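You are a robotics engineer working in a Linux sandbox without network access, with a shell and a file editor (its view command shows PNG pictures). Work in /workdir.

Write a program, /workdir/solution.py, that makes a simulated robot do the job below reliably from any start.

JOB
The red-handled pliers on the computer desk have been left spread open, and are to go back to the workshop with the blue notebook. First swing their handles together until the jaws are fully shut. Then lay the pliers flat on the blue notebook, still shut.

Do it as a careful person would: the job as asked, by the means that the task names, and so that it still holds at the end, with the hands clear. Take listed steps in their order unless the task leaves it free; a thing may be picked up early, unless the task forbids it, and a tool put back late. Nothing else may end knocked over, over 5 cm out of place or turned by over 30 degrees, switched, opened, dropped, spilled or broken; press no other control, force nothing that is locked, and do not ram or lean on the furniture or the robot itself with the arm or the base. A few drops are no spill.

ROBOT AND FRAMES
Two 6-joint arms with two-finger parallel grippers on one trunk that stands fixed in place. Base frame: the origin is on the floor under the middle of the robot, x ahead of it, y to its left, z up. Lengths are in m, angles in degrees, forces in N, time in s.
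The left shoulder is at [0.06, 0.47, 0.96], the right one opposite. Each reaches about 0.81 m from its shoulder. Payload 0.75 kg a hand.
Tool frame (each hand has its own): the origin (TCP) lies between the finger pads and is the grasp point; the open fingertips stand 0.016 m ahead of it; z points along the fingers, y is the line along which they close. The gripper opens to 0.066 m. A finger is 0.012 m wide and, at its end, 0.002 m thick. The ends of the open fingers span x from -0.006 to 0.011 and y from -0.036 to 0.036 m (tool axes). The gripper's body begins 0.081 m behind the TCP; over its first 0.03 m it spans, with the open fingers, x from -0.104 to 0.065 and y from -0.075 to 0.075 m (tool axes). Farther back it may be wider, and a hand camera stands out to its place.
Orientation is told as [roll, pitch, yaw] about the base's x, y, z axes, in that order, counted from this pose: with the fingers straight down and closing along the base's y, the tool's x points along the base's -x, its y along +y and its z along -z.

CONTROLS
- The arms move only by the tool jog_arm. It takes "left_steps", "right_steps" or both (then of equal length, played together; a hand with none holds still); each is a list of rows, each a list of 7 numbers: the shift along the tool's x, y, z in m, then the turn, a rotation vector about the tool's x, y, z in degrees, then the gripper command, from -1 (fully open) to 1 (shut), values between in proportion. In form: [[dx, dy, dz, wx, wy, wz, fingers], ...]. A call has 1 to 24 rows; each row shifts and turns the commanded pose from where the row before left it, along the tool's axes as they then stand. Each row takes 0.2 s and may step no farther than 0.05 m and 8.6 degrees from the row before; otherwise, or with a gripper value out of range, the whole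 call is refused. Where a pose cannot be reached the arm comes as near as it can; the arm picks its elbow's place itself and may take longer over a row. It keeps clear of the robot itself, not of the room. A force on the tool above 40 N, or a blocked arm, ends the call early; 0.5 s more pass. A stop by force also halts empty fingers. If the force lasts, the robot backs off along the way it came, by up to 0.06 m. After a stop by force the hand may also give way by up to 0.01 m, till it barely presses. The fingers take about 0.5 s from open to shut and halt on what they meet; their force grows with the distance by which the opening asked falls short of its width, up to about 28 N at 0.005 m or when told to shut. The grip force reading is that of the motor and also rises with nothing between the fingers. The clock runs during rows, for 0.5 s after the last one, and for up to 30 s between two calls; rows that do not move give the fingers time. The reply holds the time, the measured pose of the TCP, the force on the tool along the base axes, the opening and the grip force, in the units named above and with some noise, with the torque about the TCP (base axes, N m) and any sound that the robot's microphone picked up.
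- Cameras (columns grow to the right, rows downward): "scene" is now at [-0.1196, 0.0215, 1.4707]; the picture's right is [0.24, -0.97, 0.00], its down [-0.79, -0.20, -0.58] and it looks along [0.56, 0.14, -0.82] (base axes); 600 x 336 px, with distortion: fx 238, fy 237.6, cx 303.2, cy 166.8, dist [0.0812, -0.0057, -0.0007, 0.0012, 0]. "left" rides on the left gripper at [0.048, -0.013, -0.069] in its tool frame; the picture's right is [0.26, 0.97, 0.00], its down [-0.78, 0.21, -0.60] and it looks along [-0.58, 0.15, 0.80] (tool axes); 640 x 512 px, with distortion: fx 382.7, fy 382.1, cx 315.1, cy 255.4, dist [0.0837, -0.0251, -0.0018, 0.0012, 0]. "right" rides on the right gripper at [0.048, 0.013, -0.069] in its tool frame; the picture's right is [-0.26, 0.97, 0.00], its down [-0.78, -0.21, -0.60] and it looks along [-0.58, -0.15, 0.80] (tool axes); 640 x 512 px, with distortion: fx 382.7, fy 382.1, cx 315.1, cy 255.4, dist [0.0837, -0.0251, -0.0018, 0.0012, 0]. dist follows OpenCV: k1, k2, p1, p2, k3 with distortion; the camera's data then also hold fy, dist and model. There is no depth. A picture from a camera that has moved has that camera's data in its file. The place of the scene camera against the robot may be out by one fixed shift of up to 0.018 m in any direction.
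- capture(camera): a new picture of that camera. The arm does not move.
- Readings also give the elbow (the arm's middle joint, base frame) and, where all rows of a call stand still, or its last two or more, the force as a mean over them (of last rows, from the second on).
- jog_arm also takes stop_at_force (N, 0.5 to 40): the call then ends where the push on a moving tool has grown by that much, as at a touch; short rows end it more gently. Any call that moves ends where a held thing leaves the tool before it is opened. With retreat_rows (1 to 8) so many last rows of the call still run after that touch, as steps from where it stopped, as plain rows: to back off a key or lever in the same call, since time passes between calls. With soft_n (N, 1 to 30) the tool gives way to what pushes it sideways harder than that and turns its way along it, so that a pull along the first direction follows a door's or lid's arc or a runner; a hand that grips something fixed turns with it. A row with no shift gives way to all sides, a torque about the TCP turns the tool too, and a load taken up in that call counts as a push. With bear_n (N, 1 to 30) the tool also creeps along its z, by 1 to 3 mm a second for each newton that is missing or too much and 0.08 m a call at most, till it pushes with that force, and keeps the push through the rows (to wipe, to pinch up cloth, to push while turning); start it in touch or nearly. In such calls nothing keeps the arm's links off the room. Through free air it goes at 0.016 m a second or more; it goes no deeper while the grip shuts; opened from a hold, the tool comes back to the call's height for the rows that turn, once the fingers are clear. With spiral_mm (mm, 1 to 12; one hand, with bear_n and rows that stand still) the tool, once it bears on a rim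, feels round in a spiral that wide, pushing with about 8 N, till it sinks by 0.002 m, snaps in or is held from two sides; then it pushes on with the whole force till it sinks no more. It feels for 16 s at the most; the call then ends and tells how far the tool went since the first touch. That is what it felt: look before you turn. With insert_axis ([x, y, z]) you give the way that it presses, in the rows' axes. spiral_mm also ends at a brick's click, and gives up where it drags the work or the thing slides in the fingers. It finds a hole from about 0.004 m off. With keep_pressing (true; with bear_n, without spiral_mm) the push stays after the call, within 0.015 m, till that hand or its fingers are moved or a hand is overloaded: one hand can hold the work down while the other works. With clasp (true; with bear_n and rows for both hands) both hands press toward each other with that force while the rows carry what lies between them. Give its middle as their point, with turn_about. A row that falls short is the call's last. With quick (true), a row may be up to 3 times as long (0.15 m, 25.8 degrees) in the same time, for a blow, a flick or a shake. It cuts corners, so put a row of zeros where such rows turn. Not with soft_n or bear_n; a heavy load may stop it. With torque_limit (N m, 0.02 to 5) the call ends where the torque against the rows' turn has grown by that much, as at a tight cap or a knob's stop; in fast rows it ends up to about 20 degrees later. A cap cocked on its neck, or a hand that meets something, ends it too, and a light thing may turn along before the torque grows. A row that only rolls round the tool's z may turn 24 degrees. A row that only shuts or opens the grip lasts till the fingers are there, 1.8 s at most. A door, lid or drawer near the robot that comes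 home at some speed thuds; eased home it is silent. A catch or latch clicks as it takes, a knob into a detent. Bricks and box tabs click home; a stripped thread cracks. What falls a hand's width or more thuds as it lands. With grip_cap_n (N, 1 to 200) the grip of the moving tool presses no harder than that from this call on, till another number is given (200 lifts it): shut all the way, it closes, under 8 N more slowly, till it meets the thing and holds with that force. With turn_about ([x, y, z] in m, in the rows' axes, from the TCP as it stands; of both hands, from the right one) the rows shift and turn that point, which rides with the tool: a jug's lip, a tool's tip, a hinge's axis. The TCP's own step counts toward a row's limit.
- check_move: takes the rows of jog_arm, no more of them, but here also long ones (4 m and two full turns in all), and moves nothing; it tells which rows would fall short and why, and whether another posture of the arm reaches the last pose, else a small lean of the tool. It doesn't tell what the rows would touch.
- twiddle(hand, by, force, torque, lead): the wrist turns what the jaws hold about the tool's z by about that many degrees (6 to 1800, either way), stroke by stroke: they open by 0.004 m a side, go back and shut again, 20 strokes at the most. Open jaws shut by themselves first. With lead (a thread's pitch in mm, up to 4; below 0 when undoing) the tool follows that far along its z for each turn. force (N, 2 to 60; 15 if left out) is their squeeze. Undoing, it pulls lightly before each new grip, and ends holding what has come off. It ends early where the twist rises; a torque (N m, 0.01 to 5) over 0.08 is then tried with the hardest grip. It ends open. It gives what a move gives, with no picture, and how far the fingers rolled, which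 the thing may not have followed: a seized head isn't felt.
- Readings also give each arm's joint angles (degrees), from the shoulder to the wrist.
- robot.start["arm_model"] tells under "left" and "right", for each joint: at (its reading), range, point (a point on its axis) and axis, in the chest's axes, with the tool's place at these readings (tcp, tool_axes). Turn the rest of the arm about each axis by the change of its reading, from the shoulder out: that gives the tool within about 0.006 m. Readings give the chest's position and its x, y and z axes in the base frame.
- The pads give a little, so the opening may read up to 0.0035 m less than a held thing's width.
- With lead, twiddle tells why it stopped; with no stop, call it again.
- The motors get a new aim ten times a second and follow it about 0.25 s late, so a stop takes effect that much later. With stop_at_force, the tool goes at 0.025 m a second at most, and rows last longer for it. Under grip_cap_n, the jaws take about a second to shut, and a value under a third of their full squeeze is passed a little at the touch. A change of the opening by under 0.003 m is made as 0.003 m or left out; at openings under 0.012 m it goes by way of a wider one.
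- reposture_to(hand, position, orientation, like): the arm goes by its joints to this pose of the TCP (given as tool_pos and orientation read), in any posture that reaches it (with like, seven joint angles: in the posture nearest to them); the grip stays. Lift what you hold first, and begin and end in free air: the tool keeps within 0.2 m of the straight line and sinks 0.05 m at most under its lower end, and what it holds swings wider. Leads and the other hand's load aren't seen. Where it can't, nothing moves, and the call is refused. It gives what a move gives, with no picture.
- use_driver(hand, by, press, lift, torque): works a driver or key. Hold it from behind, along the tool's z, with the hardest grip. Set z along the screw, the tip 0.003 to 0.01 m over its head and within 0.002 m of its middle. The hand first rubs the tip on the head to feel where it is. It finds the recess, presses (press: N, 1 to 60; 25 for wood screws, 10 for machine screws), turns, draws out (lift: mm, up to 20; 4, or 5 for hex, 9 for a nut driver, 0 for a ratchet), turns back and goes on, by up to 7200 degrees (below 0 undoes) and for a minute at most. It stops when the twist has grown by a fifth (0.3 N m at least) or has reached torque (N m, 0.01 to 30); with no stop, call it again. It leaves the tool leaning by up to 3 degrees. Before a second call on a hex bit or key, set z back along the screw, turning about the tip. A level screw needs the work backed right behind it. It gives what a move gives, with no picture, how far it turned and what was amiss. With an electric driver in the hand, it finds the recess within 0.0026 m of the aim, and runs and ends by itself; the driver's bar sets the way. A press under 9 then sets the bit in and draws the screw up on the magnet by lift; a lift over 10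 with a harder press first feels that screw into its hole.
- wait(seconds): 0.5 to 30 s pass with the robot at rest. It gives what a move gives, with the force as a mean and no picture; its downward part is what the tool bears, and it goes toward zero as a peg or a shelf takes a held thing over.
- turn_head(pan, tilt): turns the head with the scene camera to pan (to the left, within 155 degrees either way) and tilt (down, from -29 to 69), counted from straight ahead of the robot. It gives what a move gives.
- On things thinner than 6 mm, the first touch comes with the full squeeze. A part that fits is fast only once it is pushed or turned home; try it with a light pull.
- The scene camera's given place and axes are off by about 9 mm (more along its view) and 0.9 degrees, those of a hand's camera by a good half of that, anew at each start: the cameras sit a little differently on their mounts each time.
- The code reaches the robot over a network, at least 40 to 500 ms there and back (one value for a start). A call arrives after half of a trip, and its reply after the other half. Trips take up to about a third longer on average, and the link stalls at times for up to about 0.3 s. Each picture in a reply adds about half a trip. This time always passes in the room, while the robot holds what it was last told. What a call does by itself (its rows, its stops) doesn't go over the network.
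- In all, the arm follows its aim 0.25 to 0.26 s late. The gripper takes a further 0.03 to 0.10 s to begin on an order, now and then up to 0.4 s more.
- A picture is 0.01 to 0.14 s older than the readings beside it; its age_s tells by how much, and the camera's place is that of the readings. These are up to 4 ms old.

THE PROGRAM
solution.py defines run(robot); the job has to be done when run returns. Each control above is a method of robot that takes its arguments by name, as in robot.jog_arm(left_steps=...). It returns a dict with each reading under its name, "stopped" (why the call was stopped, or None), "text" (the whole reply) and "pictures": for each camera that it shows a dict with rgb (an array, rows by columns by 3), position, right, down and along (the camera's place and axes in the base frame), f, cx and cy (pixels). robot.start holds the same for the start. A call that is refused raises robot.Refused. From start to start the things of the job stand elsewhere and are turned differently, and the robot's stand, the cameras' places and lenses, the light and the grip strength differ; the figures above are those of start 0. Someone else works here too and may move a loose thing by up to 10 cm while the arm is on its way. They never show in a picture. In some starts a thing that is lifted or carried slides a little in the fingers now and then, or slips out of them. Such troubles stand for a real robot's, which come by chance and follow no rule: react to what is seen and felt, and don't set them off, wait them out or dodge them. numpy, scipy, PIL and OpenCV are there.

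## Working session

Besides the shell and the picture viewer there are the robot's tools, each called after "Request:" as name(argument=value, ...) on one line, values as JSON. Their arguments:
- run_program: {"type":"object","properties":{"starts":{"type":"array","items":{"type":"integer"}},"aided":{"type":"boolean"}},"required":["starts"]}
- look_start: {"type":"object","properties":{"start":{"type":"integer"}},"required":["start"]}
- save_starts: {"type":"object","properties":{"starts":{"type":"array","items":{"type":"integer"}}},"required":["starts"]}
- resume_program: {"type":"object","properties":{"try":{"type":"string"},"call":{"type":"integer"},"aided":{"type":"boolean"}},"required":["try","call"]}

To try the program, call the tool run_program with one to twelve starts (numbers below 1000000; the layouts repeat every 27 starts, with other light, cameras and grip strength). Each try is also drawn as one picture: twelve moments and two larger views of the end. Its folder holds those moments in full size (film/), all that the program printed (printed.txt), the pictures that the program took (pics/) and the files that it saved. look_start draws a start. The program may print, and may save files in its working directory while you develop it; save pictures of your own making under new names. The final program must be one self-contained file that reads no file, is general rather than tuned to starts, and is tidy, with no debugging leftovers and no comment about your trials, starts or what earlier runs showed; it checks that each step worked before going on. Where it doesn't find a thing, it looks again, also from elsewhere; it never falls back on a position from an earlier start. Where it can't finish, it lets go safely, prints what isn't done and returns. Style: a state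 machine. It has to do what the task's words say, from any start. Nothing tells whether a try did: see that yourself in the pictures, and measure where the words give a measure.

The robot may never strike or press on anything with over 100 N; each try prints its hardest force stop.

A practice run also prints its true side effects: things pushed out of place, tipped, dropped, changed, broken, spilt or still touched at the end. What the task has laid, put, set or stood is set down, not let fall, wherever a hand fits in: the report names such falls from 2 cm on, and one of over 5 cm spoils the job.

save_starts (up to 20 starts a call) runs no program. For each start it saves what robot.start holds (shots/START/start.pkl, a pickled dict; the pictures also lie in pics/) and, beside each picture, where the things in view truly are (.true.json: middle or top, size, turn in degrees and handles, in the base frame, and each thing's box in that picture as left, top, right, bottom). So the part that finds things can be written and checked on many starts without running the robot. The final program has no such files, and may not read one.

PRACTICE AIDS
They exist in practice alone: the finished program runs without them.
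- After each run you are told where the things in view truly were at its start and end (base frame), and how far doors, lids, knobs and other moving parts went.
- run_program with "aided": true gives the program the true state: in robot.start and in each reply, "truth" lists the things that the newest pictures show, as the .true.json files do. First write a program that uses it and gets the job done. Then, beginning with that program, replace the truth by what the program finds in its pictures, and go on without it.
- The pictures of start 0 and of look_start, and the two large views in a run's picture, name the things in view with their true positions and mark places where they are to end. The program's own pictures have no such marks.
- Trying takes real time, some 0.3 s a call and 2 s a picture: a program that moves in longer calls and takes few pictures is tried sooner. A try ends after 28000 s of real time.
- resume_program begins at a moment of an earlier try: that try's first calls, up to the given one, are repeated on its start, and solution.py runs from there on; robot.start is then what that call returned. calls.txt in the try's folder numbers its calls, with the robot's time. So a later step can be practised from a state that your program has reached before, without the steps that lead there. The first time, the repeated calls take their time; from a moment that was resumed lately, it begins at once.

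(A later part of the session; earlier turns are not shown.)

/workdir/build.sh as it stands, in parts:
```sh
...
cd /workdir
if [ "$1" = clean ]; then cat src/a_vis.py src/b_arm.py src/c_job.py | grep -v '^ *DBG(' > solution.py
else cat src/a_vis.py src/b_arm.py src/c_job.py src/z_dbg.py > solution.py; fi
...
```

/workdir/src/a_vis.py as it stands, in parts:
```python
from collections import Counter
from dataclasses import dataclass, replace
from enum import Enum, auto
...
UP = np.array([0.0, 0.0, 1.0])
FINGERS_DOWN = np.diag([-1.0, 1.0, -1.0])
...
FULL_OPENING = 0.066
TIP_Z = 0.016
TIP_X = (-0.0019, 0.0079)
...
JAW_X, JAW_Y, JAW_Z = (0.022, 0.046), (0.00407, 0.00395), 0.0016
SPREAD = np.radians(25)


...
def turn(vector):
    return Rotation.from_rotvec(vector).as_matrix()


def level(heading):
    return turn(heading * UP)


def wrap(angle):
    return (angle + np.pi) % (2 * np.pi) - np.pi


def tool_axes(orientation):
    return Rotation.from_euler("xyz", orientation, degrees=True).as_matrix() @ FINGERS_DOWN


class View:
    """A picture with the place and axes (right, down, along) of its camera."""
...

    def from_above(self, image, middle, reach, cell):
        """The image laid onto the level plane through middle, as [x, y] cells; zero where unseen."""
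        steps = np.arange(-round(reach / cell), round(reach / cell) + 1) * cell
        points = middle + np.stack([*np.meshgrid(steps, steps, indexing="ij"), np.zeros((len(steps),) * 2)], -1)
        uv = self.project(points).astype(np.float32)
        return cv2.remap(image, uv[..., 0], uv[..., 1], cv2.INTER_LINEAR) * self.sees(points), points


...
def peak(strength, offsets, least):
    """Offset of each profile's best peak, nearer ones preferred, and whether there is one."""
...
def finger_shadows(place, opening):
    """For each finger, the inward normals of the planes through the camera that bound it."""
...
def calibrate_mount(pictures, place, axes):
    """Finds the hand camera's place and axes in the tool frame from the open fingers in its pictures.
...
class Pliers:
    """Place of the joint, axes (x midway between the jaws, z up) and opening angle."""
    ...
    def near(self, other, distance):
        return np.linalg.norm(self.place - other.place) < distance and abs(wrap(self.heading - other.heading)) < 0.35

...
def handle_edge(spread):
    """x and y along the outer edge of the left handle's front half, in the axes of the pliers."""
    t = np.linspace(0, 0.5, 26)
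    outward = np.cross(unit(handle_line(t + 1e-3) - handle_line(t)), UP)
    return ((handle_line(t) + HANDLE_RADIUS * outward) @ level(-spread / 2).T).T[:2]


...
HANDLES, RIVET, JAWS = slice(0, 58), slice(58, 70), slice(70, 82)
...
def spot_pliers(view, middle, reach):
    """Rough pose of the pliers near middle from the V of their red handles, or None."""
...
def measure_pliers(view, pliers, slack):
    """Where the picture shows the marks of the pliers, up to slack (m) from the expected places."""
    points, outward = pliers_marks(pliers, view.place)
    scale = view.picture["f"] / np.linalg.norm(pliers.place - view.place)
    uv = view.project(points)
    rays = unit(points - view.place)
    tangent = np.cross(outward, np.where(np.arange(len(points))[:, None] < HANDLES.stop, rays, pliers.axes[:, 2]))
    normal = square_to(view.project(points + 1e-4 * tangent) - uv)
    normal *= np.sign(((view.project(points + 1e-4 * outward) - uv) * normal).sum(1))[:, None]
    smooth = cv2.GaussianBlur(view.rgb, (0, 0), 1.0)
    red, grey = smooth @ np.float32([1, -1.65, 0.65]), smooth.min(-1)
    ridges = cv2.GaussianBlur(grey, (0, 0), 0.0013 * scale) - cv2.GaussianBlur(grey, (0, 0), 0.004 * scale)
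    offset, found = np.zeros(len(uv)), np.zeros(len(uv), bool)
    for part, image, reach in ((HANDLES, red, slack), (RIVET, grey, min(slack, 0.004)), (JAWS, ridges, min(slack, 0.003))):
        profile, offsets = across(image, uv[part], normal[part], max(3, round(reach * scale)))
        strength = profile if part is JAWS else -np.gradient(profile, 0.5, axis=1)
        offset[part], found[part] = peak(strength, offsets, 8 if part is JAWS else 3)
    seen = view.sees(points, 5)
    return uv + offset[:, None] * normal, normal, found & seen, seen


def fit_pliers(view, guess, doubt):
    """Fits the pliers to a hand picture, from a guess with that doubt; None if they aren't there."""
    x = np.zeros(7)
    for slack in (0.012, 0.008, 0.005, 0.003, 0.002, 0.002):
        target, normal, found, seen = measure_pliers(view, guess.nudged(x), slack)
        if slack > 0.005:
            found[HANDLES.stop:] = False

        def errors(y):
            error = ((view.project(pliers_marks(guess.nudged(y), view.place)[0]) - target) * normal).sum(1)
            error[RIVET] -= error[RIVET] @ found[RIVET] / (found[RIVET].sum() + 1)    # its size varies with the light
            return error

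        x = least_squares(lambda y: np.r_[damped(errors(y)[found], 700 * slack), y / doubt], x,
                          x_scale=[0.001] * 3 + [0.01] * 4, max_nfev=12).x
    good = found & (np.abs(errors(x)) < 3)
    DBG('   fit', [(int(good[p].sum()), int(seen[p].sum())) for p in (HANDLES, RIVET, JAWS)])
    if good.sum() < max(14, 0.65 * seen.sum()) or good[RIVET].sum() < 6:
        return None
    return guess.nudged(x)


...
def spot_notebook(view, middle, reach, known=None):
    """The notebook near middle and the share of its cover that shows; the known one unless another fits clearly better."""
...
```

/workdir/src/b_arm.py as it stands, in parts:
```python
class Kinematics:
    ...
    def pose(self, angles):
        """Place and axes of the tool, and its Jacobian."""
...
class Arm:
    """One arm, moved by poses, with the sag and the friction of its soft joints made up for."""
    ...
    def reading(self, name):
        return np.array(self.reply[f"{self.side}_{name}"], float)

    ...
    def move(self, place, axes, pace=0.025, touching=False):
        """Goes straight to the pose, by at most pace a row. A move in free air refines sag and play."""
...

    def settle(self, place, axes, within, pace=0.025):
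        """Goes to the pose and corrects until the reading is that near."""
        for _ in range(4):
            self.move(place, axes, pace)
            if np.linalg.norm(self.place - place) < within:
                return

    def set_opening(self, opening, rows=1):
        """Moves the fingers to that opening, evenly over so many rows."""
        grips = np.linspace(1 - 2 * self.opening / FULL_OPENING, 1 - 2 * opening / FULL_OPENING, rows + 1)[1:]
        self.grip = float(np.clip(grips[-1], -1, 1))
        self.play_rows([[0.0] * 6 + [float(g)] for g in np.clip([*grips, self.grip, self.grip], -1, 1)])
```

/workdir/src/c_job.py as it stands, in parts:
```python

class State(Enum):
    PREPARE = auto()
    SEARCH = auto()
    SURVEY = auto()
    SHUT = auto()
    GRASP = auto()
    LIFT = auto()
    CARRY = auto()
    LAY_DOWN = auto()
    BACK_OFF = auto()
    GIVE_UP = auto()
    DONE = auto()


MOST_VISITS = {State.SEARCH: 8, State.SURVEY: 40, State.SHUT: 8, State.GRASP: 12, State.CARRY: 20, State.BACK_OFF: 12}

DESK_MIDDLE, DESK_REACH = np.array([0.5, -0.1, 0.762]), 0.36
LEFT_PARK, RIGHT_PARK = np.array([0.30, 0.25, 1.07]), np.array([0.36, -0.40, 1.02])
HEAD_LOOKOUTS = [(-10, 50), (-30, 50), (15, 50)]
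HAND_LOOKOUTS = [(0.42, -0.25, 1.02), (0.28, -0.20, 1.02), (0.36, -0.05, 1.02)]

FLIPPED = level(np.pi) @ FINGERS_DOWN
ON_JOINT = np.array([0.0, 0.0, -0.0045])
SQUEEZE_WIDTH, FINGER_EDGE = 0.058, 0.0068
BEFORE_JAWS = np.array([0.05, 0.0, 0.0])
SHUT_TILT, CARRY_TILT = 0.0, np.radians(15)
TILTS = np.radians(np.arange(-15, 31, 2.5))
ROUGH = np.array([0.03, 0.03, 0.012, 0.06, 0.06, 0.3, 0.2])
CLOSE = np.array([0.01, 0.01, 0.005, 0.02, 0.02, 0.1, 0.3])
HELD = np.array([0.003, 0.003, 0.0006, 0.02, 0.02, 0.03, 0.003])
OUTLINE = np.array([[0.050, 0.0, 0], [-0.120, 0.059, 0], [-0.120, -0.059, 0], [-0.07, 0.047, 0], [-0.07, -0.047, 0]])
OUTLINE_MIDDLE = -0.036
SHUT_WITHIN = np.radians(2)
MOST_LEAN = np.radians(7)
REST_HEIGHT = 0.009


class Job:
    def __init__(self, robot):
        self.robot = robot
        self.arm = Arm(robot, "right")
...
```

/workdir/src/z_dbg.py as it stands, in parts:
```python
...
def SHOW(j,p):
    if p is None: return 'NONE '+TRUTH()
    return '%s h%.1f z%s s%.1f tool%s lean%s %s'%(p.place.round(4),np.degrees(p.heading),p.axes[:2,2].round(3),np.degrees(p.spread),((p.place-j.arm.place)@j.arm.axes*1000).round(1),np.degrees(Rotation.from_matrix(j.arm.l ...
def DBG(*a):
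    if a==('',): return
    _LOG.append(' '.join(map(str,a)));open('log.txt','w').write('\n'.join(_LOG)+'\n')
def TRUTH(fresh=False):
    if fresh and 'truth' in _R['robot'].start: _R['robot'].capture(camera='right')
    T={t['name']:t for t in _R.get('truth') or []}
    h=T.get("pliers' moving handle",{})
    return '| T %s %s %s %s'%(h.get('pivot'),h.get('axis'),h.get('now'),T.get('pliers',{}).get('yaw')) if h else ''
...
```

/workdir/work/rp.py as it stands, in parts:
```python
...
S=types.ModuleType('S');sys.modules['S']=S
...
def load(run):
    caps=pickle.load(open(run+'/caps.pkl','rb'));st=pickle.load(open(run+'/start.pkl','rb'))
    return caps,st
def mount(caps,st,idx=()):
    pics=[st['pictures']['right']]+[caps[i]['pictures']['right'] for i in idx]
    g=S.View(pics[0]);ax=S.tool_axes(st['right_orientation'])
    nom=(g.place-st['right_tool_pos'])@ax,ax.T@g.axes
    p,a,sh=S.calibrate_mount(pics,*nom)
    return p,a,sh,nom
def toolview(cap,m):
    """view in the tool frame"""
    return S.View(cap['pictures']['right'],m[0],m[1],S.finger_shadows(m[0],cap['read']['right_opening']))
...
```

```bash
cd /workdir && python3 - <<'EOF'
v=open('src/a_vis.py').read()
v=v.replace("peak(strength, offsets, 8 if part is JAWS else 3)","peak(strength, offsets, 4 if part is JAWS else 1.5)")
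v=v.replace("good.sum() < max(14, 0.65 * seen.sum())","good.sum() < max(14, 0.55 * seen.sum())")
v=v.replace('''    def from_above(self''','''    def from_frame(self, origin, axes):
        """The same view, told in the frame with that origin and those axes."""
        return View(self.picture, (self.place - origin) @ axes, axes.T @ self.axes, [planes @ axes for planes in self.hidden])

    def from_above(self''')
open('src/a_vis.py','w').write(v)

open('src/c_job.py','w').write('''

class State(Enum):
    PREPARE = auto()
    SEARCH = auto()
    SURVEY = auto()
    SHUT = auto()
    GRASP = auto()
    LIFT = auto()
    CARRY = auto()
    LAY_DOWN = auto()
    BACK_OFF = auto()
    GIVE_UP = auto()
    DONE = auto()


MOST_VISITS = {State.SEARCH: 8, State.SURVEY: 40, State.SHUT: 10, State.GRASP: 15, State.CARRY: 30, State.BACK_OFF: 20}

# Where to look from.
DESK_MIDDLE, DESK_REACH = np.array([0.5, -0.1, 0.762]), 0.36
LEFT_PARK, RIGHT_PARK = np.array([0.30, 0.25, 1.07]), np.array([0.36, -0.40, 1.02])
HEAD_LOOKOUTS = [(-10, 50), (-30, 50), (15, 50)]
HAND_LOOKOUTS = np.array([[0.42, -0.25, 1.02], [0.28, -0.20, 1.02], [0.36, -0.05, 1.02]])

# The doubt of a guess at the pliers: place, turn and spread.
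ROUGH = np.array([0.03, 0.03, 0.012, 0.06, 0.06, 0.3, 0.2])
CLOSE = np.array([0.01, 0.01, 0.005, 0.02, 0.02, 0.1, 0.3])
HELD = np.array([0.003, 0.003, 0.0006, 0.02, 0.02, 0.03, 0.003])

# The hand at the pliers: its camera is on the side of the jaws, and a positive tilt leans it over them.
FACING_HANDLES = level(np.pi) @ FINGERS_DOWN
SHUT_TILT, CARRY_TILT = np.radians([-10, 15])
TILTS = np.radians(np.arange(-15, 31, 2.5))
MOST_ROLL, MOST_LEAN = np.radians([168, 7])
TIP_DEPTH = 0.0045          # of the fingertips, under the middle plane of the pliers
FINGER_EDGE = 0.007         # from the middle of a fingertip to the edge that meets the handle
SQUEEZE_WIDTH = 0.058       # of the handles, where the fingers meet them
GRASP_OPENING, EMPTY_OPENING = 0.038, 0.008

CARRY_HEIGHT, LEAST_LIFT = 0.032, 0.02
CARRY_PITCH = np.radians(2)
SHUT_WITHIN = np.radians(2)
MOST_OVERHANG = 0.006


class Job:
    """Shuts the pliers and lays them on the notebook; each state is a method that returns the next."""

    def __init__(self, robot):
        self.robot = robot
        self.arm, self.idle_arm = Arm(robot, "right"), Arm(robot, "left")
        self.mount = None               # the hand camera's place and axes in the tool frame
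        self.pliers = None              # as last measured
        self.held = None                # the pliers in the tool frame, while they are in the fingers
        self.notebook = None            # as the scene camera sees it
        self.scene_shift = np.zeros(3)  # from where the scene camera sees a thing to where the hand finds it
        self.first_height = None        # of the joint, before it was first lifted
        self.carry_height = None
        self.is_shut = self.is_laid = False

    # Looking

    def scene_view(self):
        return View(self.robot.capture(camera="scene")["pictures"]["scene"])

    def hand_picture(self):
        return self.robot.capture(camera="right")["pictures"]["right"]

    def hand_view(self):
        place, axes = self.arm.place, self.arm.axes
        shadows = [planes @ axes.T for planes in finger_shadows(self.mount[0], self.arm.opening)]
        return View(self.hand_picture(), place + axes @ self.mount[0], axes @ self.mount[1], shadows)

    def lookouts(self):
        """Views of the desk, each from another place."""
        yield self.scene_view()
        self.swing_to(RIGHT_PARK, FINGERS_DOWN)
        for pan, tilt in HEAD_LOOKOUTS:
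            self.robot.turn_head(pan=pan, tilt=tilt)
            yield self.scene_view()
        for place in HAND_LOOKOUTS:
            self.swing_to(place, FINGERS_DOWN)
            yield self.hand_view()

    def note(self, pliers):
        """Keeps the measured pose. Till they are first lifted the pliers lie flat, and so show the tool's true lean."""
        righting = np.eye(3)
        if self.first_height is None:
            lean = Rotation.from_matrix(turn(np.cross(pliers.axes[:, 2], UP)) @ self.arm.lean).as_rotvec()
            righting = turn(lean / max(1, np.linalg.norm(lean) / MOST_LEAN)) @ self.arm.lean.T
            self.arm.lean = righting @ self.arm.lean
        tool = self.arm.place
        self.pliers = Pliers(tool + righting @ (pliers.place - tool), righting @ pliers.axes, pliers.spread)

    def track(self):
        """Measures the lying pliers anew; False if they aren't about where they were."""
        view = self.hand_view()
        pliers = (fit_pliers(view, self.pliers, CLOSE)
                  or fit_pliers(view, spot_pliers(view, self.pliers.place, 0.16)[0], ROUGH))
        DBG('  track', SHOW(self, pliers))
        if pliers is None:
            return False
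        stayed = pliers.near(self.pliers, 0.03)
        self.note(pliers)
        return stayed

    def in_hand(self):
        return Pliers(self.arm.place + self.arm.axes @ self.held.place, self.arm.axes @ self.held.axes, 0.0)

    def take_as_held(self, pliers):
        self.pliers = pliers
        self.held = Pliers((pliers.place - self.arm.place) @ self.arm.axes, self.arm.axes.T @ pliers.axes, 0.0)

    def check_hold(self):
        """Measures how the pliers sit in the fingers, where they may have slid; False if they aren't there."""
        if self.arm.opening < EMPTY_OPENING:
            return False
        view, expected = self.hand_view(), self.in_hand()
        for slide in (0, -0.005, 0.005, -0.01, 0.01):
            pliers = fit_pliers(view, replace(expected, place=expected.place + slide * expected.axes[:, 0]), HELD)
            if pliers is not None:
                DBG('  hold', self.arm.opening, self.arm.reading('grasp_force'), slide, SHOW(self, pliers))
                self.take_as_held(pliers)
                return True
        DBG('  hold', self.arm.opening, self.arm.reading('grasp_force'), slide, SHOW(self, pliers))
        return False

    def match_scene(self):
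        """Learns the scene camera's error from where it sees the pliers that the hand has just measured."""
        seen, score = spot_pliers(self.scene_view(), np.r_[self.pliers.place[:2], DESK_MIDDLE[2]], 0.2)
        DBG('  match', (self.pliers.place - seen.place).round(4), round(score, 2), np.degrees(seen.heading).round())
        if score > 0.7 and seen.near(self.pliers, 0.06):
            self.scene_shift = (self.pliers.place - seen.place) * [1, 1, 0]

    def notebook_moved(self):
        """Looks at the notebook again and keeps its new place, if it has one."""
        known = self.notebook
        self.notebook, _ = spot_notebook(self.scene_view(), known.middle, 0.3, known)
        return self.notebook is not known

    def lies_on_notebook(self, view, pliers):
        """Whether the cover lies under all of the pliers; if not, corrects the notebook's place by the hand's view."""
        under, score = spot_notebook(view.from_frame(pliers.place, pliers.axes), -REST_HEIGHT * UP, 0.25)
        DBG('  margin', round(under.margin(OUTLINE).min(), 4), round(score, 2))
        if score < 0.3:
            return False
        if under.margin(OUTLINE).min() > -MOST_OVERHANG:
            return True
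        self.notebook_moved()
        shift = (pliers.place + pliers.axes @ under.middle - self.notebook.middle) * [1, 1, 0]
        if np.linalg.norm(shift) < 0.06:
            self.scene_shift = shift
        return False

    # Moving

    def bearing(self, place):
        reach = place - self.arm.kinematics.shoulder
        return np.arctan2(reach[1], reach[0])

    def roll(self, place, axes):
        """How far the wrist is turned from the middle of its range at that pose."""
        return wrap(np.arctan2(-axes[0, 1], axes[1, 1]) - self.bearing(place))

    def slack(self, place, axes):
        """How much farther the wrist could reach than that pose needs."""
        kinematics = self.arm.kinematics
        wrist = place - kinematics.hand_length * axes[:, 2]
        return kinematics.stretch - np.linalg.norm(wrist - kinematics.shoulder, axis=-1)

    def swing_to(self, place, axes, pace=0.025):
        """Moves to the pose, turning about the vertical the way that the wrist allows."""
        start, facing = self.arm.place, self.arm.axes
        angle = self.roll(place, axes) - self.roll(start, facing) + self.bearing(place) - self.bearing(start)
        if abs(angle) > 2.5:
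            self.arm.move((start + place) / 2, level(angle / 2) @ facing, pace)
        self.arm.move(place, axes, pace)

    def pose_over(self, along, back, tilt):
        """Tool pose with the fingertips so far back from a spot along the pliers, as near to tilt as reach allows."""
        tips = self.pliers.place + along * self.pliers.axes[:, 0] - TIP_DEPTH * UP
        upright = level(self.pliers.heading) @ FACING_HANDLES
        roll = self.roll(tips, upright)
        upright = level(np.clip(roll, -MOST_ROLL, MOST_ROLL) - roll) @ upright
        poses = [(tips - axes @ [np.mean(TIP_X), 0, TIP_Z + back], axes)
                 for axes in upright @ turn(np.outer(TILTS, [0, -1, 0]))]
        lack = np.array([max(0, 0.015 - self.slack(*pose)) for pose in poses])
        return poses[np.argmin(np.abs(TILTS - tilt) + 50 * lack)]

    def straddle(self, along, tilt, opening):
        """Brings the fingers down on both sides of that spot of the pliers, by sight; False if that fails."""
        self.arm.move(*self.pose_over(along + 0.025, 0.045, tilt))
        if not self.track():
            return False
        for _ in range(3):
            self.arm.move(*self.pose_over(along, 0.022, tilt))
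            if not self.track():
                return False
            if np.linalg.norm(self.pose_over(along, 0.022, tilt)[0] - self.arm.place) < 0.004:
                break
        if opening < FULL_OPENING:
            self.arm.set_opening(opening)
        place, axes = self.pose_over(along, 0.0, tilt)
        for _ in range(3):
            self.arm.move(place, axes, pace=0.008)
            miss = self.arm.place - place
            if np.linalg.norm(miss) < 0.002 or miss[2] > 0.006:
                break
        return np.abs(miss).max() < 0.006

    def plan_spot(self):
        """Tool pose that has the pliers over the notebook, well inside its edges and within reach."""
        notebook = replace(self.notebook, middle=self.notebook.middle + self.scene_shift)
        steps = np.arange(-0.06, 0.0601, 0.004)
        shifts = np.stack(np.meshgrid(steps, steps, [0.0]), -1).reshape(-1, 3)
        middles = np.r_[notebook.middle[:2], self.carry_height] + shifts
        best = (np.inf, None, None)
        for heading in self.bearing(notebook.middle) + np.pi + np.radians(np.arange(-100, 101, 4)):
            joints = middles - OUTLINE_MIDDLE * level(heading)[:, 0]
            places, axes = self.carrying(joints, heading)
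            margin = notebook.margin(joints[:, None] + OUTLINE @ level(heading).T).min(1)
            slack = self.slack(places, axes)
            cost = (0.15 * np.linalg.norm(shifts, axis=1) + 0.002 * abs(wrap(heading - self.pliers.heading)) - margin
                    + 0.5 * np.maximum(0.03 - slack, 0) + 10 * np.maximum(0.012 - slack, 0))
            i = cost.argmin()
            if cost[i] < best[0]:
                best = (cost[i], places[i], axes)
                DBG(_R.update(plan=(joints[i].round(3), np.degrees(heading).round(), margin[i].round(3), slack[i].round(3))) or '')
        DBG('  plan', *_R['plan'])
        return best[1:]

    def carrying(self, joint, heading):
        """Tool pose that holds the pliers there, with the handles a little raised."""
        axes = level(heading) @ turn([0, CARRY_PITCH, 0]) @ self.held.axes.T
        return joint - axes @ self.held.place, axes

    def set_down(self):
        """Lowers what is held till something bears it; False if nothing does."""
        start, axes = self.arm.place, self.arm.axes
        for depth in np.arange(0.01, 0.06, 0.005):
            before = self.arm.place[2]
            self.arm.move(start - depth * UP, axes, pace=0.005, touching=True)
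            if self.arm.place[2] > max(start[2] - depth + 0.004, before - 0.0025):
                self.arm.move(self.arm.place, self.arm.axes, touching=True)
                DBG('  down', round(start[2] - self.arm.place[2], 4), TRUTH(True))
                return True
        return False

    def let_go(self):
        """Opens the fingers and draws them straight back."""
        if self.held is not None:
            self.pliers, self.held = self.in_hand(), None
        self.arm.set_opening(min(self.arm.opening + 0.016, FULL_OPENING), rows=4)
        self.arm.move(self.arm.place - 0.04 * self.arm.axes[:, 2], self.arm.axes, pace=0.01)
        self.arm.set_opening(FULL_OPENING)

    # States

    def prepare(self):
        """Clears the view and finds how the hand camera sits, from the fingers before several backgrounds."""
        self.idle_arm.move(LEFT_PARK, FINGERS_DOWN)
        start = self.robot.start
        pictures = [start["pictures"]["right"]]
        given = View(pictures[0]).from_frame(np.array(start["right_tool_pos"]), tool_axes(start["right_orientation"]))
        for place in HAND_LOOKOUTS:
            self.swing_to(place, FINGERS_DOWN)
            pictures.append(self.hand_picture())
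            *self.mount, share = calibrate_mount(pictures, given.place, given.axes)
            DBG('mount', ((self.mount[0] - given.place) @ given.axes).round(4), round(share, 2), _R.update(mount=self.mount) or '')
            if share > 0.85:
                break
        return State.SEARCH

    def search(self):
        """Finds the pliers and the notebook roughly."""
        pliers = notebook = None
        for view in self.lookouts():
            seen, score = spot_pliers(view, DESK_MIDDLE, DESK_REACH)
            DBG('  scene', seen.place.round(3), np.degrees(seen.heading).round(), round(score, 2))
            pliers = seen if score > 0.6 else pliers
            seen, score = spot_notebook(view, DESK_MIDDLE, DESK_REACH)
            notebook = seen if score > 0.45 else notebook
            if pliers and notebook:
                self.pliers, self.notebook = pliers, notebook
                return State.SURVEY
        print("Can't find the", "notebook." if pliers else "pliers.")
        return State.GIVE_UP

    def survey(self):
        """Measures the pliers from above and decides what is left to do."""
        expected = self.pliers
        self.swing_to(*self.pose_over(0.05, 0.125, 0.0))
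        view = self.hand_view()
        guess, score = spot_pliers(view, expected.place, 0.2)
        DBG('  spot', guess.place.round(3), np.degrees(guess.heading).round(), round(score, 2))
        if score < 0.3:
            return State.SEARCH
        pliers = fit_pliers(view, guess, ROUGH)
        DBG('  survey', SHOW(self, pliers))
        if pliers is None:
            self.pliers = guess
            return State.SEARCH if guess.near(expected, 0.01) else State.SURVEY
        self.note(pliers)
        if not pliers.near(expected, 0.04):
            return State.SURVEY
        if self.first_height is None:
            self.match_scene()
        self.is_shut = pliers.spread < SHUT_WITHIN
        self.is_laid = self.is_laid and self.is_shut and self.lies_on_notebook(view, pliers)
        return State.DONE if self.is_laid else State.GRASP if self.is_shut else State.SHUT

    def shut(self):
        """Squeezes the handles together, as far from the joint as the fingers span them."""
        x, y = handle_edge(self.pliers.spread)
        contact = np.interp(SQUEEZE_WIDTH / 2, y, x)
        if not self.straddle(contact + FINGER_EDGE, SHUT_TILT, FULL_OPENING):
            return State.BACK_OFF
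        x, y = handle_edge(0.0)
        self.arm.set_opening(2 * np.interp(-contact, -x, y) - 0.008, rows=15)
        DBG('  squeeze', round(contact, 4), self.arm.opening, self.arm.reading('grasp_force'), TRUTH(True))
        self.let_go()
        return State.SURVEY

    def grasp(self):
        """Takes the pliers by their joint, which keeps them shut."""
        if not self.straddle(0.0, CARRY_TILT, GRASP_OPENING):
            return State.BACK_OFF
        self.arm.set_opening(0.0, rows=8)
        self.take_as_held(replace(self.pliers, spread=0.0))
        return State.LIFT if self.check_hold() else State.BACK_OFF

    def lift(self):
        """Raises the pliers just enough to clear the notebook."""
        joint = self.pliers.place
        self.first_height = self.first_height or joint[2]
        self.carry_height = max(self.first_height + CARRY_HEIGHT, joint[2] + LEAST_LIFT)
        self.arm.settle(*self.carrying(np.r_[joint[:2], self.carry_height], self.pliers.heading), pace=0.01)
        return State.CARRY if self.check_hold() else State.BACK_OFF

    def carry(self):
        """Takes the pliers one leg nearer to the notebook, and checks on both."""
        place, axes = self.plan_spot()
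        far = np.linalg.norm(place - self.arm.place) > 0.12
        if far:
            self.swing_to(self.arm.place + 0.65 * (place - self.arm.place), axes)
        else:
            self.swing_to(place, axes, pace=0.015)
            self.arm.settle(place, axes)
        if not self.check_hold():
            return State.BACK_OFF
        return State.CARRY if far or self.notebook_moved() else State.LAY_DOWN

    def lay_down(self):
        if not self.set_down():
            return State.BACK_OFF
        self.let_go()
        self.is_laid = True
        return State.SURVEY

    def back_off(self):
        """Frees the hand after a step that failed, putting down what it holds."""
        if self.held is not None and self.arm.opening > EMPTY_OPENING:
            self.set_down()
        self.let_go()
        if self.pliers is None:
            return State.SEARCH if self.mount else State.PREPARE
        if self.first_height is not None:
            self.pliers.place[2] = min(self.pliers.place[2], self.first_height + REST_HEIGHT)
        return State.SURVEY

    def give_up(self):
        for _ in range(3):
            with suppress(Stopped, self.robot.Refused):
                self.back_off()
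                break
        if not self.is_shut:
            print("Not done: the pliers aren't seen to be shut.")
        print("Not done: the pliers aren't seen to lie flat on the notebook.")
        return State.DONE


def run(robot):
    job = Job(robot)
    state, visits = State.PREPARE, Counter()
    while state is not State.DONE:
        visits[state] += 1
        if visits[state] > MOST_VISITS.get(state, np.inf):
            state = State.GIVE_UP
        DBG(state, job.arm.reply['time'])
        try:
            state = getattr(job, state.name.lower())()
        except (Stopped, robot.Refused) as reason:
            print(f"{state.name}: {reason}")
            DBG('STOPPED', reason)
            state = State.BACK_OFF
''')
v=open('src/a_vis.py').read()
v=v.replace("from dataclasses","from contextlib import suppress\nfrom dataclasses")
v=v.replace("SPREAD = np.radians(25)\n","""OUTLINE = np.array([[0.050, 0.0, 0.0], [-0.120, 0.059, 0.0], [-0.120, -0.059, 0.0]])
OUTLINE_MIDDLE = -0.036
REST_HEIGHT = 0.009
SPREAD = np.radians(25)
""")
open('src/a_vis.py','w').write(v)
b=open('src/b_arm.py').read()
old=b[b.index("    def settle("):b.index("    def set_opening")]
b=b.replace(old,'''    def settle(self, place, axes, pace=0.025):
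        """Moves to the pose, again if need be, till the reading is within a few millimetres."""
        for _ in range(3):
            if np.linalg.norm(self.place - place) > 0.004:
                self.move(place, axes, pace)

''')
open('src/b_arm.py','w').write(b)
EOF
./build.sh; cd work; cat > t6.py <<'EOF'
from rp import *
import glob
ax=(S.FLIPPED if hasattr(S,'FLIPPED') else S.FACING_HANDLES)@S.turn([0,-np.radians(15),0]);ax=ax.T
last=[None]
S.DBG=lambda *a:last.__setitem__(0,a[1])
for run in sorted(glob.glob('../runs/010_*')):
    caps,st=load(run);m=pickle.load(open(run+'/mount.pkl','rb'))
    out=[];bad=0;n=0
    for i,c in enumerate(caps):
        if 'right' in c['pictures'] and 0.015<c['read']['right_opening']<0.025:
            v=toolview(c,m)
            p=S.fit_pliers(v,S.Pliers(np.array([0.001,-0.0006,0.0118]),ax,0.0),S.HELD)
            g=np.array(last[0]);out.append('%.2f/%d'%(g[:,0].sum()/g[:,1].sum(),g[1,0]))
            for d in(-0.02,0.02):
                q=S.fit_pliers(v,S.Pliers(np.array([0.001,-0.0006,0.0118])+d*ax[:,0],ax,0.0),S.HELD);n+=1
                bad+=q is not None and p is not None and np.linalg.norm(q.place-p.place)>0.004
    print(run[-7:],' '.join(out),'false',bad,n)
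EOF
python3 t6.py
```

```text
947 solution.py
_start1 0.97/12 0.95/12 0.73/10 0.88/10 0.85/9 0.80/9 0.90/11 0.88/9 0.90/9 0.88/9 0.90/10 0.90/10 0.76/9 0.82/9 false 0 28
start10 0.97/12 0.97/12 0.97/12 0.97/12 0.74/11 0.87/7 false 3 12
start11 0.89/12 0.89/12 0.91/12 0.88/10 false 2 8
_start2 0.89/11 0.89/11 0.79/10 0.79/9 false 3 8
_start3 0.97/12 0.97/12 0.97/12 0.89/11 0.87/11 0.79/10 0.87/10 false 3 14
_start4 0.95/12 0.93/12 0.78/10 0.80/9 false 1 8
_start6 1.00/12 1.00/12 0.86/7 0.92/9 false 2 8
_start7 1.00/12 0.92/12 0.87/9 0.87/10 false 2 8
_start8 0.97/12 0.94/12 0.90/9 0.90/12 false 0 8
_start9 0.92/12 0.95/12 0.86/7 0.74/8 0.84/7 0.86/7 0.86/7 false 3 14
```

```bash
cd /workdir && cat build.sh && cat src/a_vis.py
```

```text
#!/bin/bash
cd /workdir
if [ "$1" = clean ]; then cat src/a_vis.py src/b_arm.py src/c_job.py | grep -v '^ *DBG(' > solution.py
else cat src/a_vis.py src/b_arm.py src/c_job.py src/z_dbg.py > solution.py; fi
python3 -c "import ast;ast.parse(open('solution.py').read())" && wc -l solution.py
from collections import Counter
from contextlib import suppress
from dataclasses import dataclass, replace
from enum import Enum, auto

import cv2
import numpy as np
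from scipy.ndimage import map_coordinates
from scipy.optimize import least_squares
from scipy.spatial.transform import Rotation

UP = np.array([0.0, 0.0, 1.0])
FINGERS_DOWN = np.diag([-1.0, 1.0, -1.0])

# The fingers in the tool frame.
FULL_OPENING = 0.066
TIP_Z = 0.016
TIP_X = (-0.0019, 0.0079)
TIP_INSET = 0.0007
TIP_THICKNESS = 0.0019
INNER_EDGE = np.array([-0.350, 0.094, -1.0])
OUTER_EDGE = np.array([0.204, 0.423, -1.0])

# The shut pliers: origin in the joint, x toward the jaws, z up.
HANDLE_X = (-0.011, -0.120)
HANDLE_Y = (-0.0005, -0.0386, 0.0846, 0.0052)
HANDLE_RADIUS = 0.00845
RIVET_RADIUS, RIVET_Z = 0.0045, 0.0062
JAW_X, JAW_Y, JAW_Z = (0.022, 0.046), (0.00407, 0.00395), 0.0016
OUTLINE = np.array([[0.050, 0.0, 0.0], [-0.120, 0.059, 0.0], [-0.120, -0.059, 0.0]])
OUTLINE_MIDDLE = -0.036
REST_HEIGHT = 0.009
SPREAD = np.radians(25)


def unit(v):
    return v / np.linalg.norm(v, axis=-1, keepdims=True)


def turn(vector):
    return Rotation.from_rotvec(vector).as_matrix()


def level(heading):
    return turn(heading * UP)


def wrap(angle):
    return (angle + np.pi) % (2 * np.pi) - np.pi


def tool_axes(orientation):
    return Rotation.from_euler("xyz", orientation, degrees=True).as_matrix() @ FINGERS_DOWN


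class View:
    """A picture with the place and axes (right, down, along) of its camera."""

    def __init__(self, picture, place=None, axes=None, hidden=()):
        self.picture = picture
        self.rgb = np.asarray(picture["rgb"], np.float32)
        self.place = np.asarray(picture["position"], float) if place is None else place
        self.axes = np.column_stack([picture[k] for k in ("right", "down", "along")]) if axes is None else axes
        self.hidden = hidden

    def pixels(self, local):
        """Pixels of points given in the camera's axes; far outside for what the lens can't see."""
        p = self.picture
        depth = np.maximum(local[..., 2], 1e-4)
        x, y = local[..., 0] / depth, local[..., 1] / depth
        k1, k2, p1, p2, k3 = p.get("dist", np.zeros(5))
        r2 = np.minimum(x * x + y * y, 3.5)
        radial = 1 + r2 * (k1 + r2 * (k2 + r2 * k3))
        u = x * radial + 2 * p1 * x * y + p2 * (r2 + 2 * x * x)
        v = y * radial + 2 * p2 * x * y + p1 * (r2 + 2 * y * y)
        uv = np.stack([p["f"] * u + p["cx"], p.get("fy", p["f"]) * v + p["cy"]], -1)
        return np.where(local[..., 2:] > 1e-3, uv, -1e4)

    def project(self, points):
        return self.pixels((points - self.place) @ self.axes)

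    def in_frame(self, uv, margin=0):
        rows, cols = self.rgb.shape[:2]
        return np.all((uv >= margin) & (uv <= np.array([cols, rows]) - 1 - margin), axis=-1)

    def sees(self, points, margin=0):
        """Which points are in the picture and not behind a finger."""
        seen = self.in_frame(self.project(points), margin)
        rays = unit(points - self.place)
        for planes in self.hidden:
            seen &= np.any(rays @ planes.T < -(margin + 2) / self.picture["f"], axis=-1)
        return seen

    def from_frame(self, origin, axes):
        """The same view, told in the frame with that origin and those axes."""
        return View(self.picture, (self.place - origin) @ axes, axes.T @ self.axes, [planes @ axes for planes in self.hidden])

    def from_above(self, image, middle, reach, cell):
        """The image laid onto the level plane through middle, as [x, y] cells; zero where unseen."""
        steps = np.arange(-round(reach / cell), round(reach / cell) + 1) * cell
        points = middle + np.stack([*np.meshgrid(steps, steps, indexing="ij"), np.zeros((len(steps),) * 2)], -1)
        uv = self.project(points).astype(np.float32)
        return cv2.remap(image, uv[..., 0], uv[..., 1], cv2.INTER_LINEAR) * self.sees(points), points


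def across(image, uv, normal, reach):
    """Profiles of the image through the points uv along their normals, and the offsets sampled."""
    offsets = np.arange(-reach, reach + 0.01, 0.5)
    at = uv[:, None] + offsets[None, :, None] * normal[:, None]
    return map_coordinates(image, [at[..., 1], at[..., 0]], order=1, mode="nearest"), offsets


def peak(strength, offsets, least):
    """Offset of each profile's best peak, nearer ones preferred, and whether there is one."""
    inner = strength[:, 1:-1]
    crest = (inner >= strength[:, :-2]) & (inner >= strength[:, 2:]) & (inner > least)
    merit = crest * inner * (1 - 0.5 * (offsets[1:-1] / offsets[-1]) ** 2)
    rows, best = np.arange(len(strength)), merit.argmax(1) + 1
    left, mid, right = (strength[rows, best + i] for i in (-1, 0, 1))
    fine = 0.5 * (left - right) / np.minimum(left - 2 * mid + right, -1e-9)
    return offsets[best] + 0.5 * np.clip(fine, -1, 1), crest.any(1)


def square_to(direction):
    return unit(np.stack([-direction[..., 1], direction[..., 0]], -1) + 1e-12)


def damped(error, scale):
    """Residuals whose squares grow only slowly beyond scale."""
    return np.sign(error) * np.sqrt(np.log1p((error / scale) ** 2))


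def finger_edges(opening):
    """Each finger's outline as the hand camera sees it: start, run and sample count of three edges."""
    fingers = []
    for side in (-1, 1):
        y = side * (opening / 2 - TIP_INSET)
        back, front = (np.array([x, y, TIP_Z]) for x in TIP_X)
        mirror = np.array([1, side, 1])
        fingers.append([(back, front - back, 8), (back, 0.04 * INNER_EDGE * mirror, 14),
                        (front + [0, side * TIP_THICKNESS, 0], 0.018 * OUTER_EDGE * mirror, 14)])
    return fingers


def finger_shadows(place, opening):
    """For each finger, the inward normals of the planes through the camera that bound it."""
    shadows = []
    for edges in finger_edges(opening):
        inside = np.mean([start + run / 2 for start, run, _ in edges], axis=0) - place
        normals = unit(np.array([np.cross(start - place, run) for start, run, _ in edges]))
        shadows.append(normals * np.sign(normals @ inside)[:, None])
    return shadows


def calibrate_mount(pictures, place, axes):
    """Finds the hand camera's place and axes in the tool frame from the open fingers in its pictures.

    Returns them with the share of the fingers' outline that was found."""
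    edges = [edge for finger in finger_edges(FULL_OPENING) for edge in finger]
    points = np.vstack([start + np.linspace(0, 1, n + 2)[1:-1, None] * run for start, run, n in edges])
    runs = np.vstack([np.tile(unit(run), (n, 1)) for _, run, n in edges])
    view = View(pictures[0])

    def outline(shift, twist):
        seat = axes @ turn(twist)
        local = (points - place - shift @ axes.T) @ seat
        uv = view.pixels(local)
        return uv, square_to(view.pixels(local + 1e-4 * runs @ seat) - uv)

    logs = [cv2.GaussianBlur(np.log(np.float32(p["rgb"]) + 12), (0, 0), 1.2) for p in pictures]
    slopes = [(cv2.Sobel(g, cv2.CV_32F, 1, 0) / 8, cv2.Sobel(g, cv2.CV_32F, 0, 1) / 8) for g in logs]
    bins = 12
    maps = np.zeros((bins, *view.rgb.shape[:2]), np.float32)
    for du, dv in slopes:
        uu, uv, vv = (du * du).sum(-1), (du * dv).sum(-1), (dv * dv).sum(-1)
        for k in range(bins):
            c, s = np.float32([np.cos(np.pi * k / bins), np.sin(np.pi * k / bins)])
            energy = np.maximum(c * c * uu + 2 * c * s * uv + s * s * vv, 0)
            edge = np.minimum(np.sqrt(energy) / 0.05, 1) * (energy / (uu + vv + 1e-9)) ** 4
            maps[k] += cv2.GaussianBlur(cv2.dilate(edge, np.ones((5, 5))), (0, 0), 1.5)
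    sideways = np.arange(-0.016, 0.0161, 0.001)
    best, shift = -1, None
    for depth in np.arange(-0.030, 0.0301, 0.002):
        shifts = np.stack(np.meshgrid(sideways, sideways, [depth]), -1).reshape(-1, 1, 3)
        uv, normal = outline(shifts, np.zeros(3))
        inside = view.in_frame(uv)
        k = np.round(np.arctan2(normal[..., 1], normal[..., 0]) / np.pi * bins).astype(int) % bins
        u, v = np.moveaxis(np.round(uv).astype(int) * inside[..., None], -1, 0)
        score = (maps[k, v, u] * inside).sum(1) / np.maximum(inside.sum(1), 0.8 * len(points))
        if score.max() > best:
            best, shift = score.max(), shifts[score.argmax(), 0]

    x = np.r_[shift, np.zeros(3)]
    for reach in (6, 4, 3):
        uv, normal = outline(x[:3], x[3:])
        strength = 0
        for g in logs:
            profiles = [across(g[..., c], uv, normal, reach) for c in range(3)]
            offsets = profiles[0][1]
            strength += np.sqrt(sum(np.gradient(p, 0.5, axis=1) ** 2 for p, _ in profiles)) / len(logs)
        offset, found = peak(strength, offsets, 0.025)
        found &= view.in_frame(uv, reach)
        target = uv + offset[:, None] * normal

        def errors(y):
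            return ((outline(y[:3], y[3:])[0] - target) * normal).sum(1)[found]

        x = least_squares(lambda y: np.r_[damped(errors(y), 0.7), y[:3] / [0.005, 0.005, 0.01], y[3:] / 0.006],
                          x, x_scale=[0.001] * 3 + [0.01] * 3).x
    share = np.sum(np.abs(errors(x)) < 1.2) / view.in_frame(uv, reach).sum()
    return place + axes @ x[:3], axes @ turn(x[3:]), share


@dataclass
class Pliers:
    """Place of the joint, axes (x midway between the jaws, z up) and opening angle."""
    place: np.ndarray
    axes: np.ndarray
    spread: float

    @property
    def heading(self):
        return np.arctan2(self.axes[1, 0], self.axes[0, 0])

    def half(self, side, points):
        """Points of the half whose handle lies on that side, in the base frame."""
        return self.place + (points * [1, side, 1]) @ (self.axes @ turn(-side * self.spread / 2 * UP)).T

    def near(self, other, distance):
        return np.linalg.norm(self.place - other.place) < distance and abs(wrap(self.heading - other.heading)) < 0.35

    def nudged(self, x):
        return Pliers(self.place + x[:3], turn(x[3:6]) @ self.axes, self.spread + x[6])


def handle_line(t):
    """A handle's middle line at the fractions t of its length."""
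    return np.column_stack([HANDLE_X[0] + t * (HANDLE_X[1] - HANDLE_X[0]), np.polyval(HANDLE_Y, t), 0 * t])


def handle_edge(spread):
    """x and y along the outer edge of the left handle's front half, in the axes of the pliers."""
    t = np.linspace(0, 0.5, 26)
    outward = np.cross(unit(handle_line(t + 1e-3) - handle_line(t)), UP)
    return ((handle_line(t) + HANDLE_RADIUS * outward) @ level(-spread / 2).T).T[:2]


def pliers_marks(pliers, eye):
    """Points by which the pliers show from eye, each with the way outward: handles, rivet, jaws."""
    t = np.r_[np.linspace(0.06, 0.94, 14), 1.0]
    line, ahead = handle_line(t), handle_line(t + 1e-3)
    points, outward = [], []
    for side in (-1, 1):
        middle = pliers.half(side, line)
        along = unit(pliers.half(side, ahead) - middle)
        to_eye = eye - middle
        to_eye -= along * (to_eye * along).sum(1, keepdims=True)
        sine = np.minimum(HANDLE_RADIUS / np.linalg.norm(to_eye, axis=1, keepdims=True), 0.9)
        for flank in (-1, 1):
            out = flank * np.sqrt(1 - sine ** 2) * np.cross(along, unit(to_eye)) + sine * unit(to_eye)
            points.append((middle + HANDLE_RADIUS * out)[:-1])
            outward.append(out[:-1])
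        facing = np.tanh(8 * along[-1] @ unit(eye - middle[-1]))
        points.append(middle[-1:] - 0.9 * facing * HANDLE_RADIUS * unit(to_eye[-1:]))
        outward.append(along[-1:])
    angle = np.arange(12) * np.pi / 6
    ring = np.column_stack([np.cos(angle), np.sin(angle), 0 * angle]) @ pliers.axes.T
    points.append(pliers.place + RIVET_Z * pliers.axes[:, 2] + RIVET_RADIUS * ring)
    outward.append(ring)
    ridge = np.linspace([JAW_X[0], -JAW_Y[0], JAW_Z], [JAW_X[1], -JAW_Y[1], JAW_Z], 6)
    for side in (-1, 1):
        points.append(pliers.half(side, ridge))
        outward.append(unit(pliers.half(side, ridge - [0, 1e-3, 0]) - points[-1]))
    return np.vstack(points), np.vstack(outward)


HANDLES, RIVET, JAWS = slice(0, 58), slice(58, 70), slice(70, 82)


def colour_ratios(rgb):
    """How red and how blue each pixel is; wood and greys are neither."""
    r, g, b = np.moveaxis(np.log(cv2.GaussianBlur(rgb, (0, 0), 0.6) + 10), -1, 0)
    return r - 1.65 * g + 0.65 * b, b - r


def best_match(layer, templates):
    """Index of the template that fits the layer best, its cell and its score."""
    pad = templates[0].shape[0] // 2
    padded = np.pad(layer, pad).astype(np.float32)
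    best = (-np.inf, None, None)
    for i, template in enumerate(templates):
        _, score, _, (col, row) = cv2.minMaxLoc(cv2.matchTemplate(padded, template, cv2.TM_CCORR))
        if score > best[0]:
            best = (score, i, (row, col))
    return best[1], best[2], best[0]


def spot_pliers(view, middle, reach):
    """Rough pose of the pliers near middle from the V of their red handles, or None."""
    cell, half = 0.003, 46
    red = np.clip((colour_ratios(view.rgb)[0] - 0.2) / 0.2, 0, 1)
    layer, points = view.from_above(1.25 * red - 0.25, middle, reach, cell)
    line = handle_line(np.linspace(0.05, 0.95, 8))
    poses = [Pliers(np.zeros(3), turn(heading * UP), spread)
             for heading in np.radians(np.arange(0, 360, 5)) for spread in np.linspace(0, SPREAD, 4)]
    templates = []
    for pose in poses:
        template = np.zeros((2 * half + 1,) * 2, np.float32)
        strokes = [np.int32((pose.half(side, line)[:, 1::-1] / cell + half) * 16) for side in (-1, 1)]
        cv2.polylines(template, strokes, False, 1.0, 4, shift=4)
        templates.append(template / template.sum())
    i, at, score = best_match(layer, templates)
    return replace(poses[i], place=points[at]), score


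def measure_pliers(view, pliers, slack):
    """Where the picture shows the marks of the pliers, up to slack (m) from the expected places."""
    points, outward = pliers_marks(pliers, view.place)
    scale = view.picture["f"] / np.linalg.norm(pliers.place - view.place)
    uv = view.project(points)
    rays = unit(points - view.place)
    tangent = np.cross(outward, np.where(np.arange(len(points))[:, None] < HANDLES.stop, rays, pliers.axes[:, 2]))
    normal = square_to(view.project(points + 1e-4 * tangent) - uv)
    normal *= np.sign(((view.project(points + 1e-4 * outward) - uv) * normal).sum(1))[:, None]
    smooth = cv2.GaussianBlur(view.rgb, (0, 0), 1.0)
    red, grey = smooth @ np.float32([1, -1.65, 0.65]), smooth.min(-1)
    ridges = cv2.GaussianBlur(grey, (0, 0), 0.0013 * scale) - cv2.GaussianBlur(grey, (0, 0), 0.004 * scale)
    offset, found = np.zeros(len(uv)), np.zeros(len(uv), bool)
    for part, image, reach in ((HANDLES, red, slack), (RIVET, grey, min(slack, 0.004)), (JAWS, ridges, min(slack, 0.003))):
        profile, offsets = across(image, uv[part], normal[part], max(3, round(reach * scale)))
        strength = profile if part is JAWS else -np.gradient(profile, 0.5, axis=1)
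        offset[part], found[part] = peak(strength, offsets, 4 if part is JAWS else 1.5)
    seen = view.sees(points, 5)
    return uv + offset[:, None] * normal, normal, found & seen, seen


def fit_pliers(view, guess, doubt):
    """Fits the pliers to a hand picture, from a guess with that doubt; None if they aren't there."""
    x = np.zeros(7)
    for slack in (0.012, 0.008, 0.005, 0.003, 0.002, 0.002):
        target, normal, found, seen = measure_pliers(view, guess.nudged(x), slack)
        if slack > 0.005:
            found[HANDLES.stop:] = False

        def errors(y):
            error = ((view.project(pliers_marks(guess.nudged(y), view.place)[0]) - target) * normal).sum(1)
            error[RIVET] -= error[RIVET] @ found[RIVET] / (found[RIVET].sum() + 1)    # its size varies with the light
            return error

        x = least_squares(lambda y: np.r_[damped(errors(y)[found], 700 * slack), y / doubt], x,
                          x_scale=[0.001] * 3 + [0.01] * 4, max_nfev=12).x
    good = found & (np.abs(errors(x)) < 3)
    DBG('   fit', [(int(good[p].sum()), int(seen[p].sum())) for p in (HANDLES, RIVET, JAWS)])
    if good.sum() < max(14, 0.55 * seen.sum()) or good[RIVET].sum() < 6:
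        return None
    return guess.nudged(x)


NOTEBOOK_SIZE = np.array([0.210, 0.155])


@dataclass
class Notebook:
    """Middle of the cover and direction of its long side."""
    middle: np.ndarray
    heading: float

    def margin(self, points):
        """How far inside the cover's edge the points lie, seen from above."""
        local = (points[..., :2] - self.middle[:2]) @ level(self.heading)[:2, :2]
        return (NOTEBOOK_SIZE / 2 - np.abs(local)).min(-1)


def spot_notebook(view, middle, reach, known=None):
    """The notebook near middle and the share of its cover that shows; the known one unless another fits clearly better."""
    cell = 0.003
    red, blue = colour_ratios(view.rgb)
    wood = np.clip((-blue - 0.2) / 0.15, 0, 1) * (red < 0.2) * np.clip((view.rgb[..., 1] - 25) / 20, 0, 1)
    layer, points = view.from_above(np.float32(np.clip((blue - 0.35) / 0.25, 0, 1) - wood), middle, reach, cell)

    def cover(notebook, at):
        return np.float32(np.clip(0.5 + notebook.margin(at) / 0.012, 0, 1) * cell ** 2 / NOTEBOOK_SIZE.prod())

    half = int(np.linalg.norm(NOTEBOOK_SIZE) / 2 / cell) + 2
    steps = np.arange(-half, half + 1) * cell
    grid = np.stack(np.meshgrid(steps, steps, indexing="ij"), -1)
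    headings = np.radians(np.arange(0, 180, 2))
    i, at, score = best_match(layer, [cover(Notebook(np.zeros(3), heading), grid) for heading in headings])
    DBG('  notebook', points[at].round(3), np.degrees(headings[i]).round(), round(score, 3), known and (known.middle.round(3), round(float(np.sum(layer * cover(known, points))), 3)))
    if known is not None and np.sum(layer * cover(known, points)) > score - 0.04:
        return known, score
    return Notebook(points[at], headings[i]), score
```

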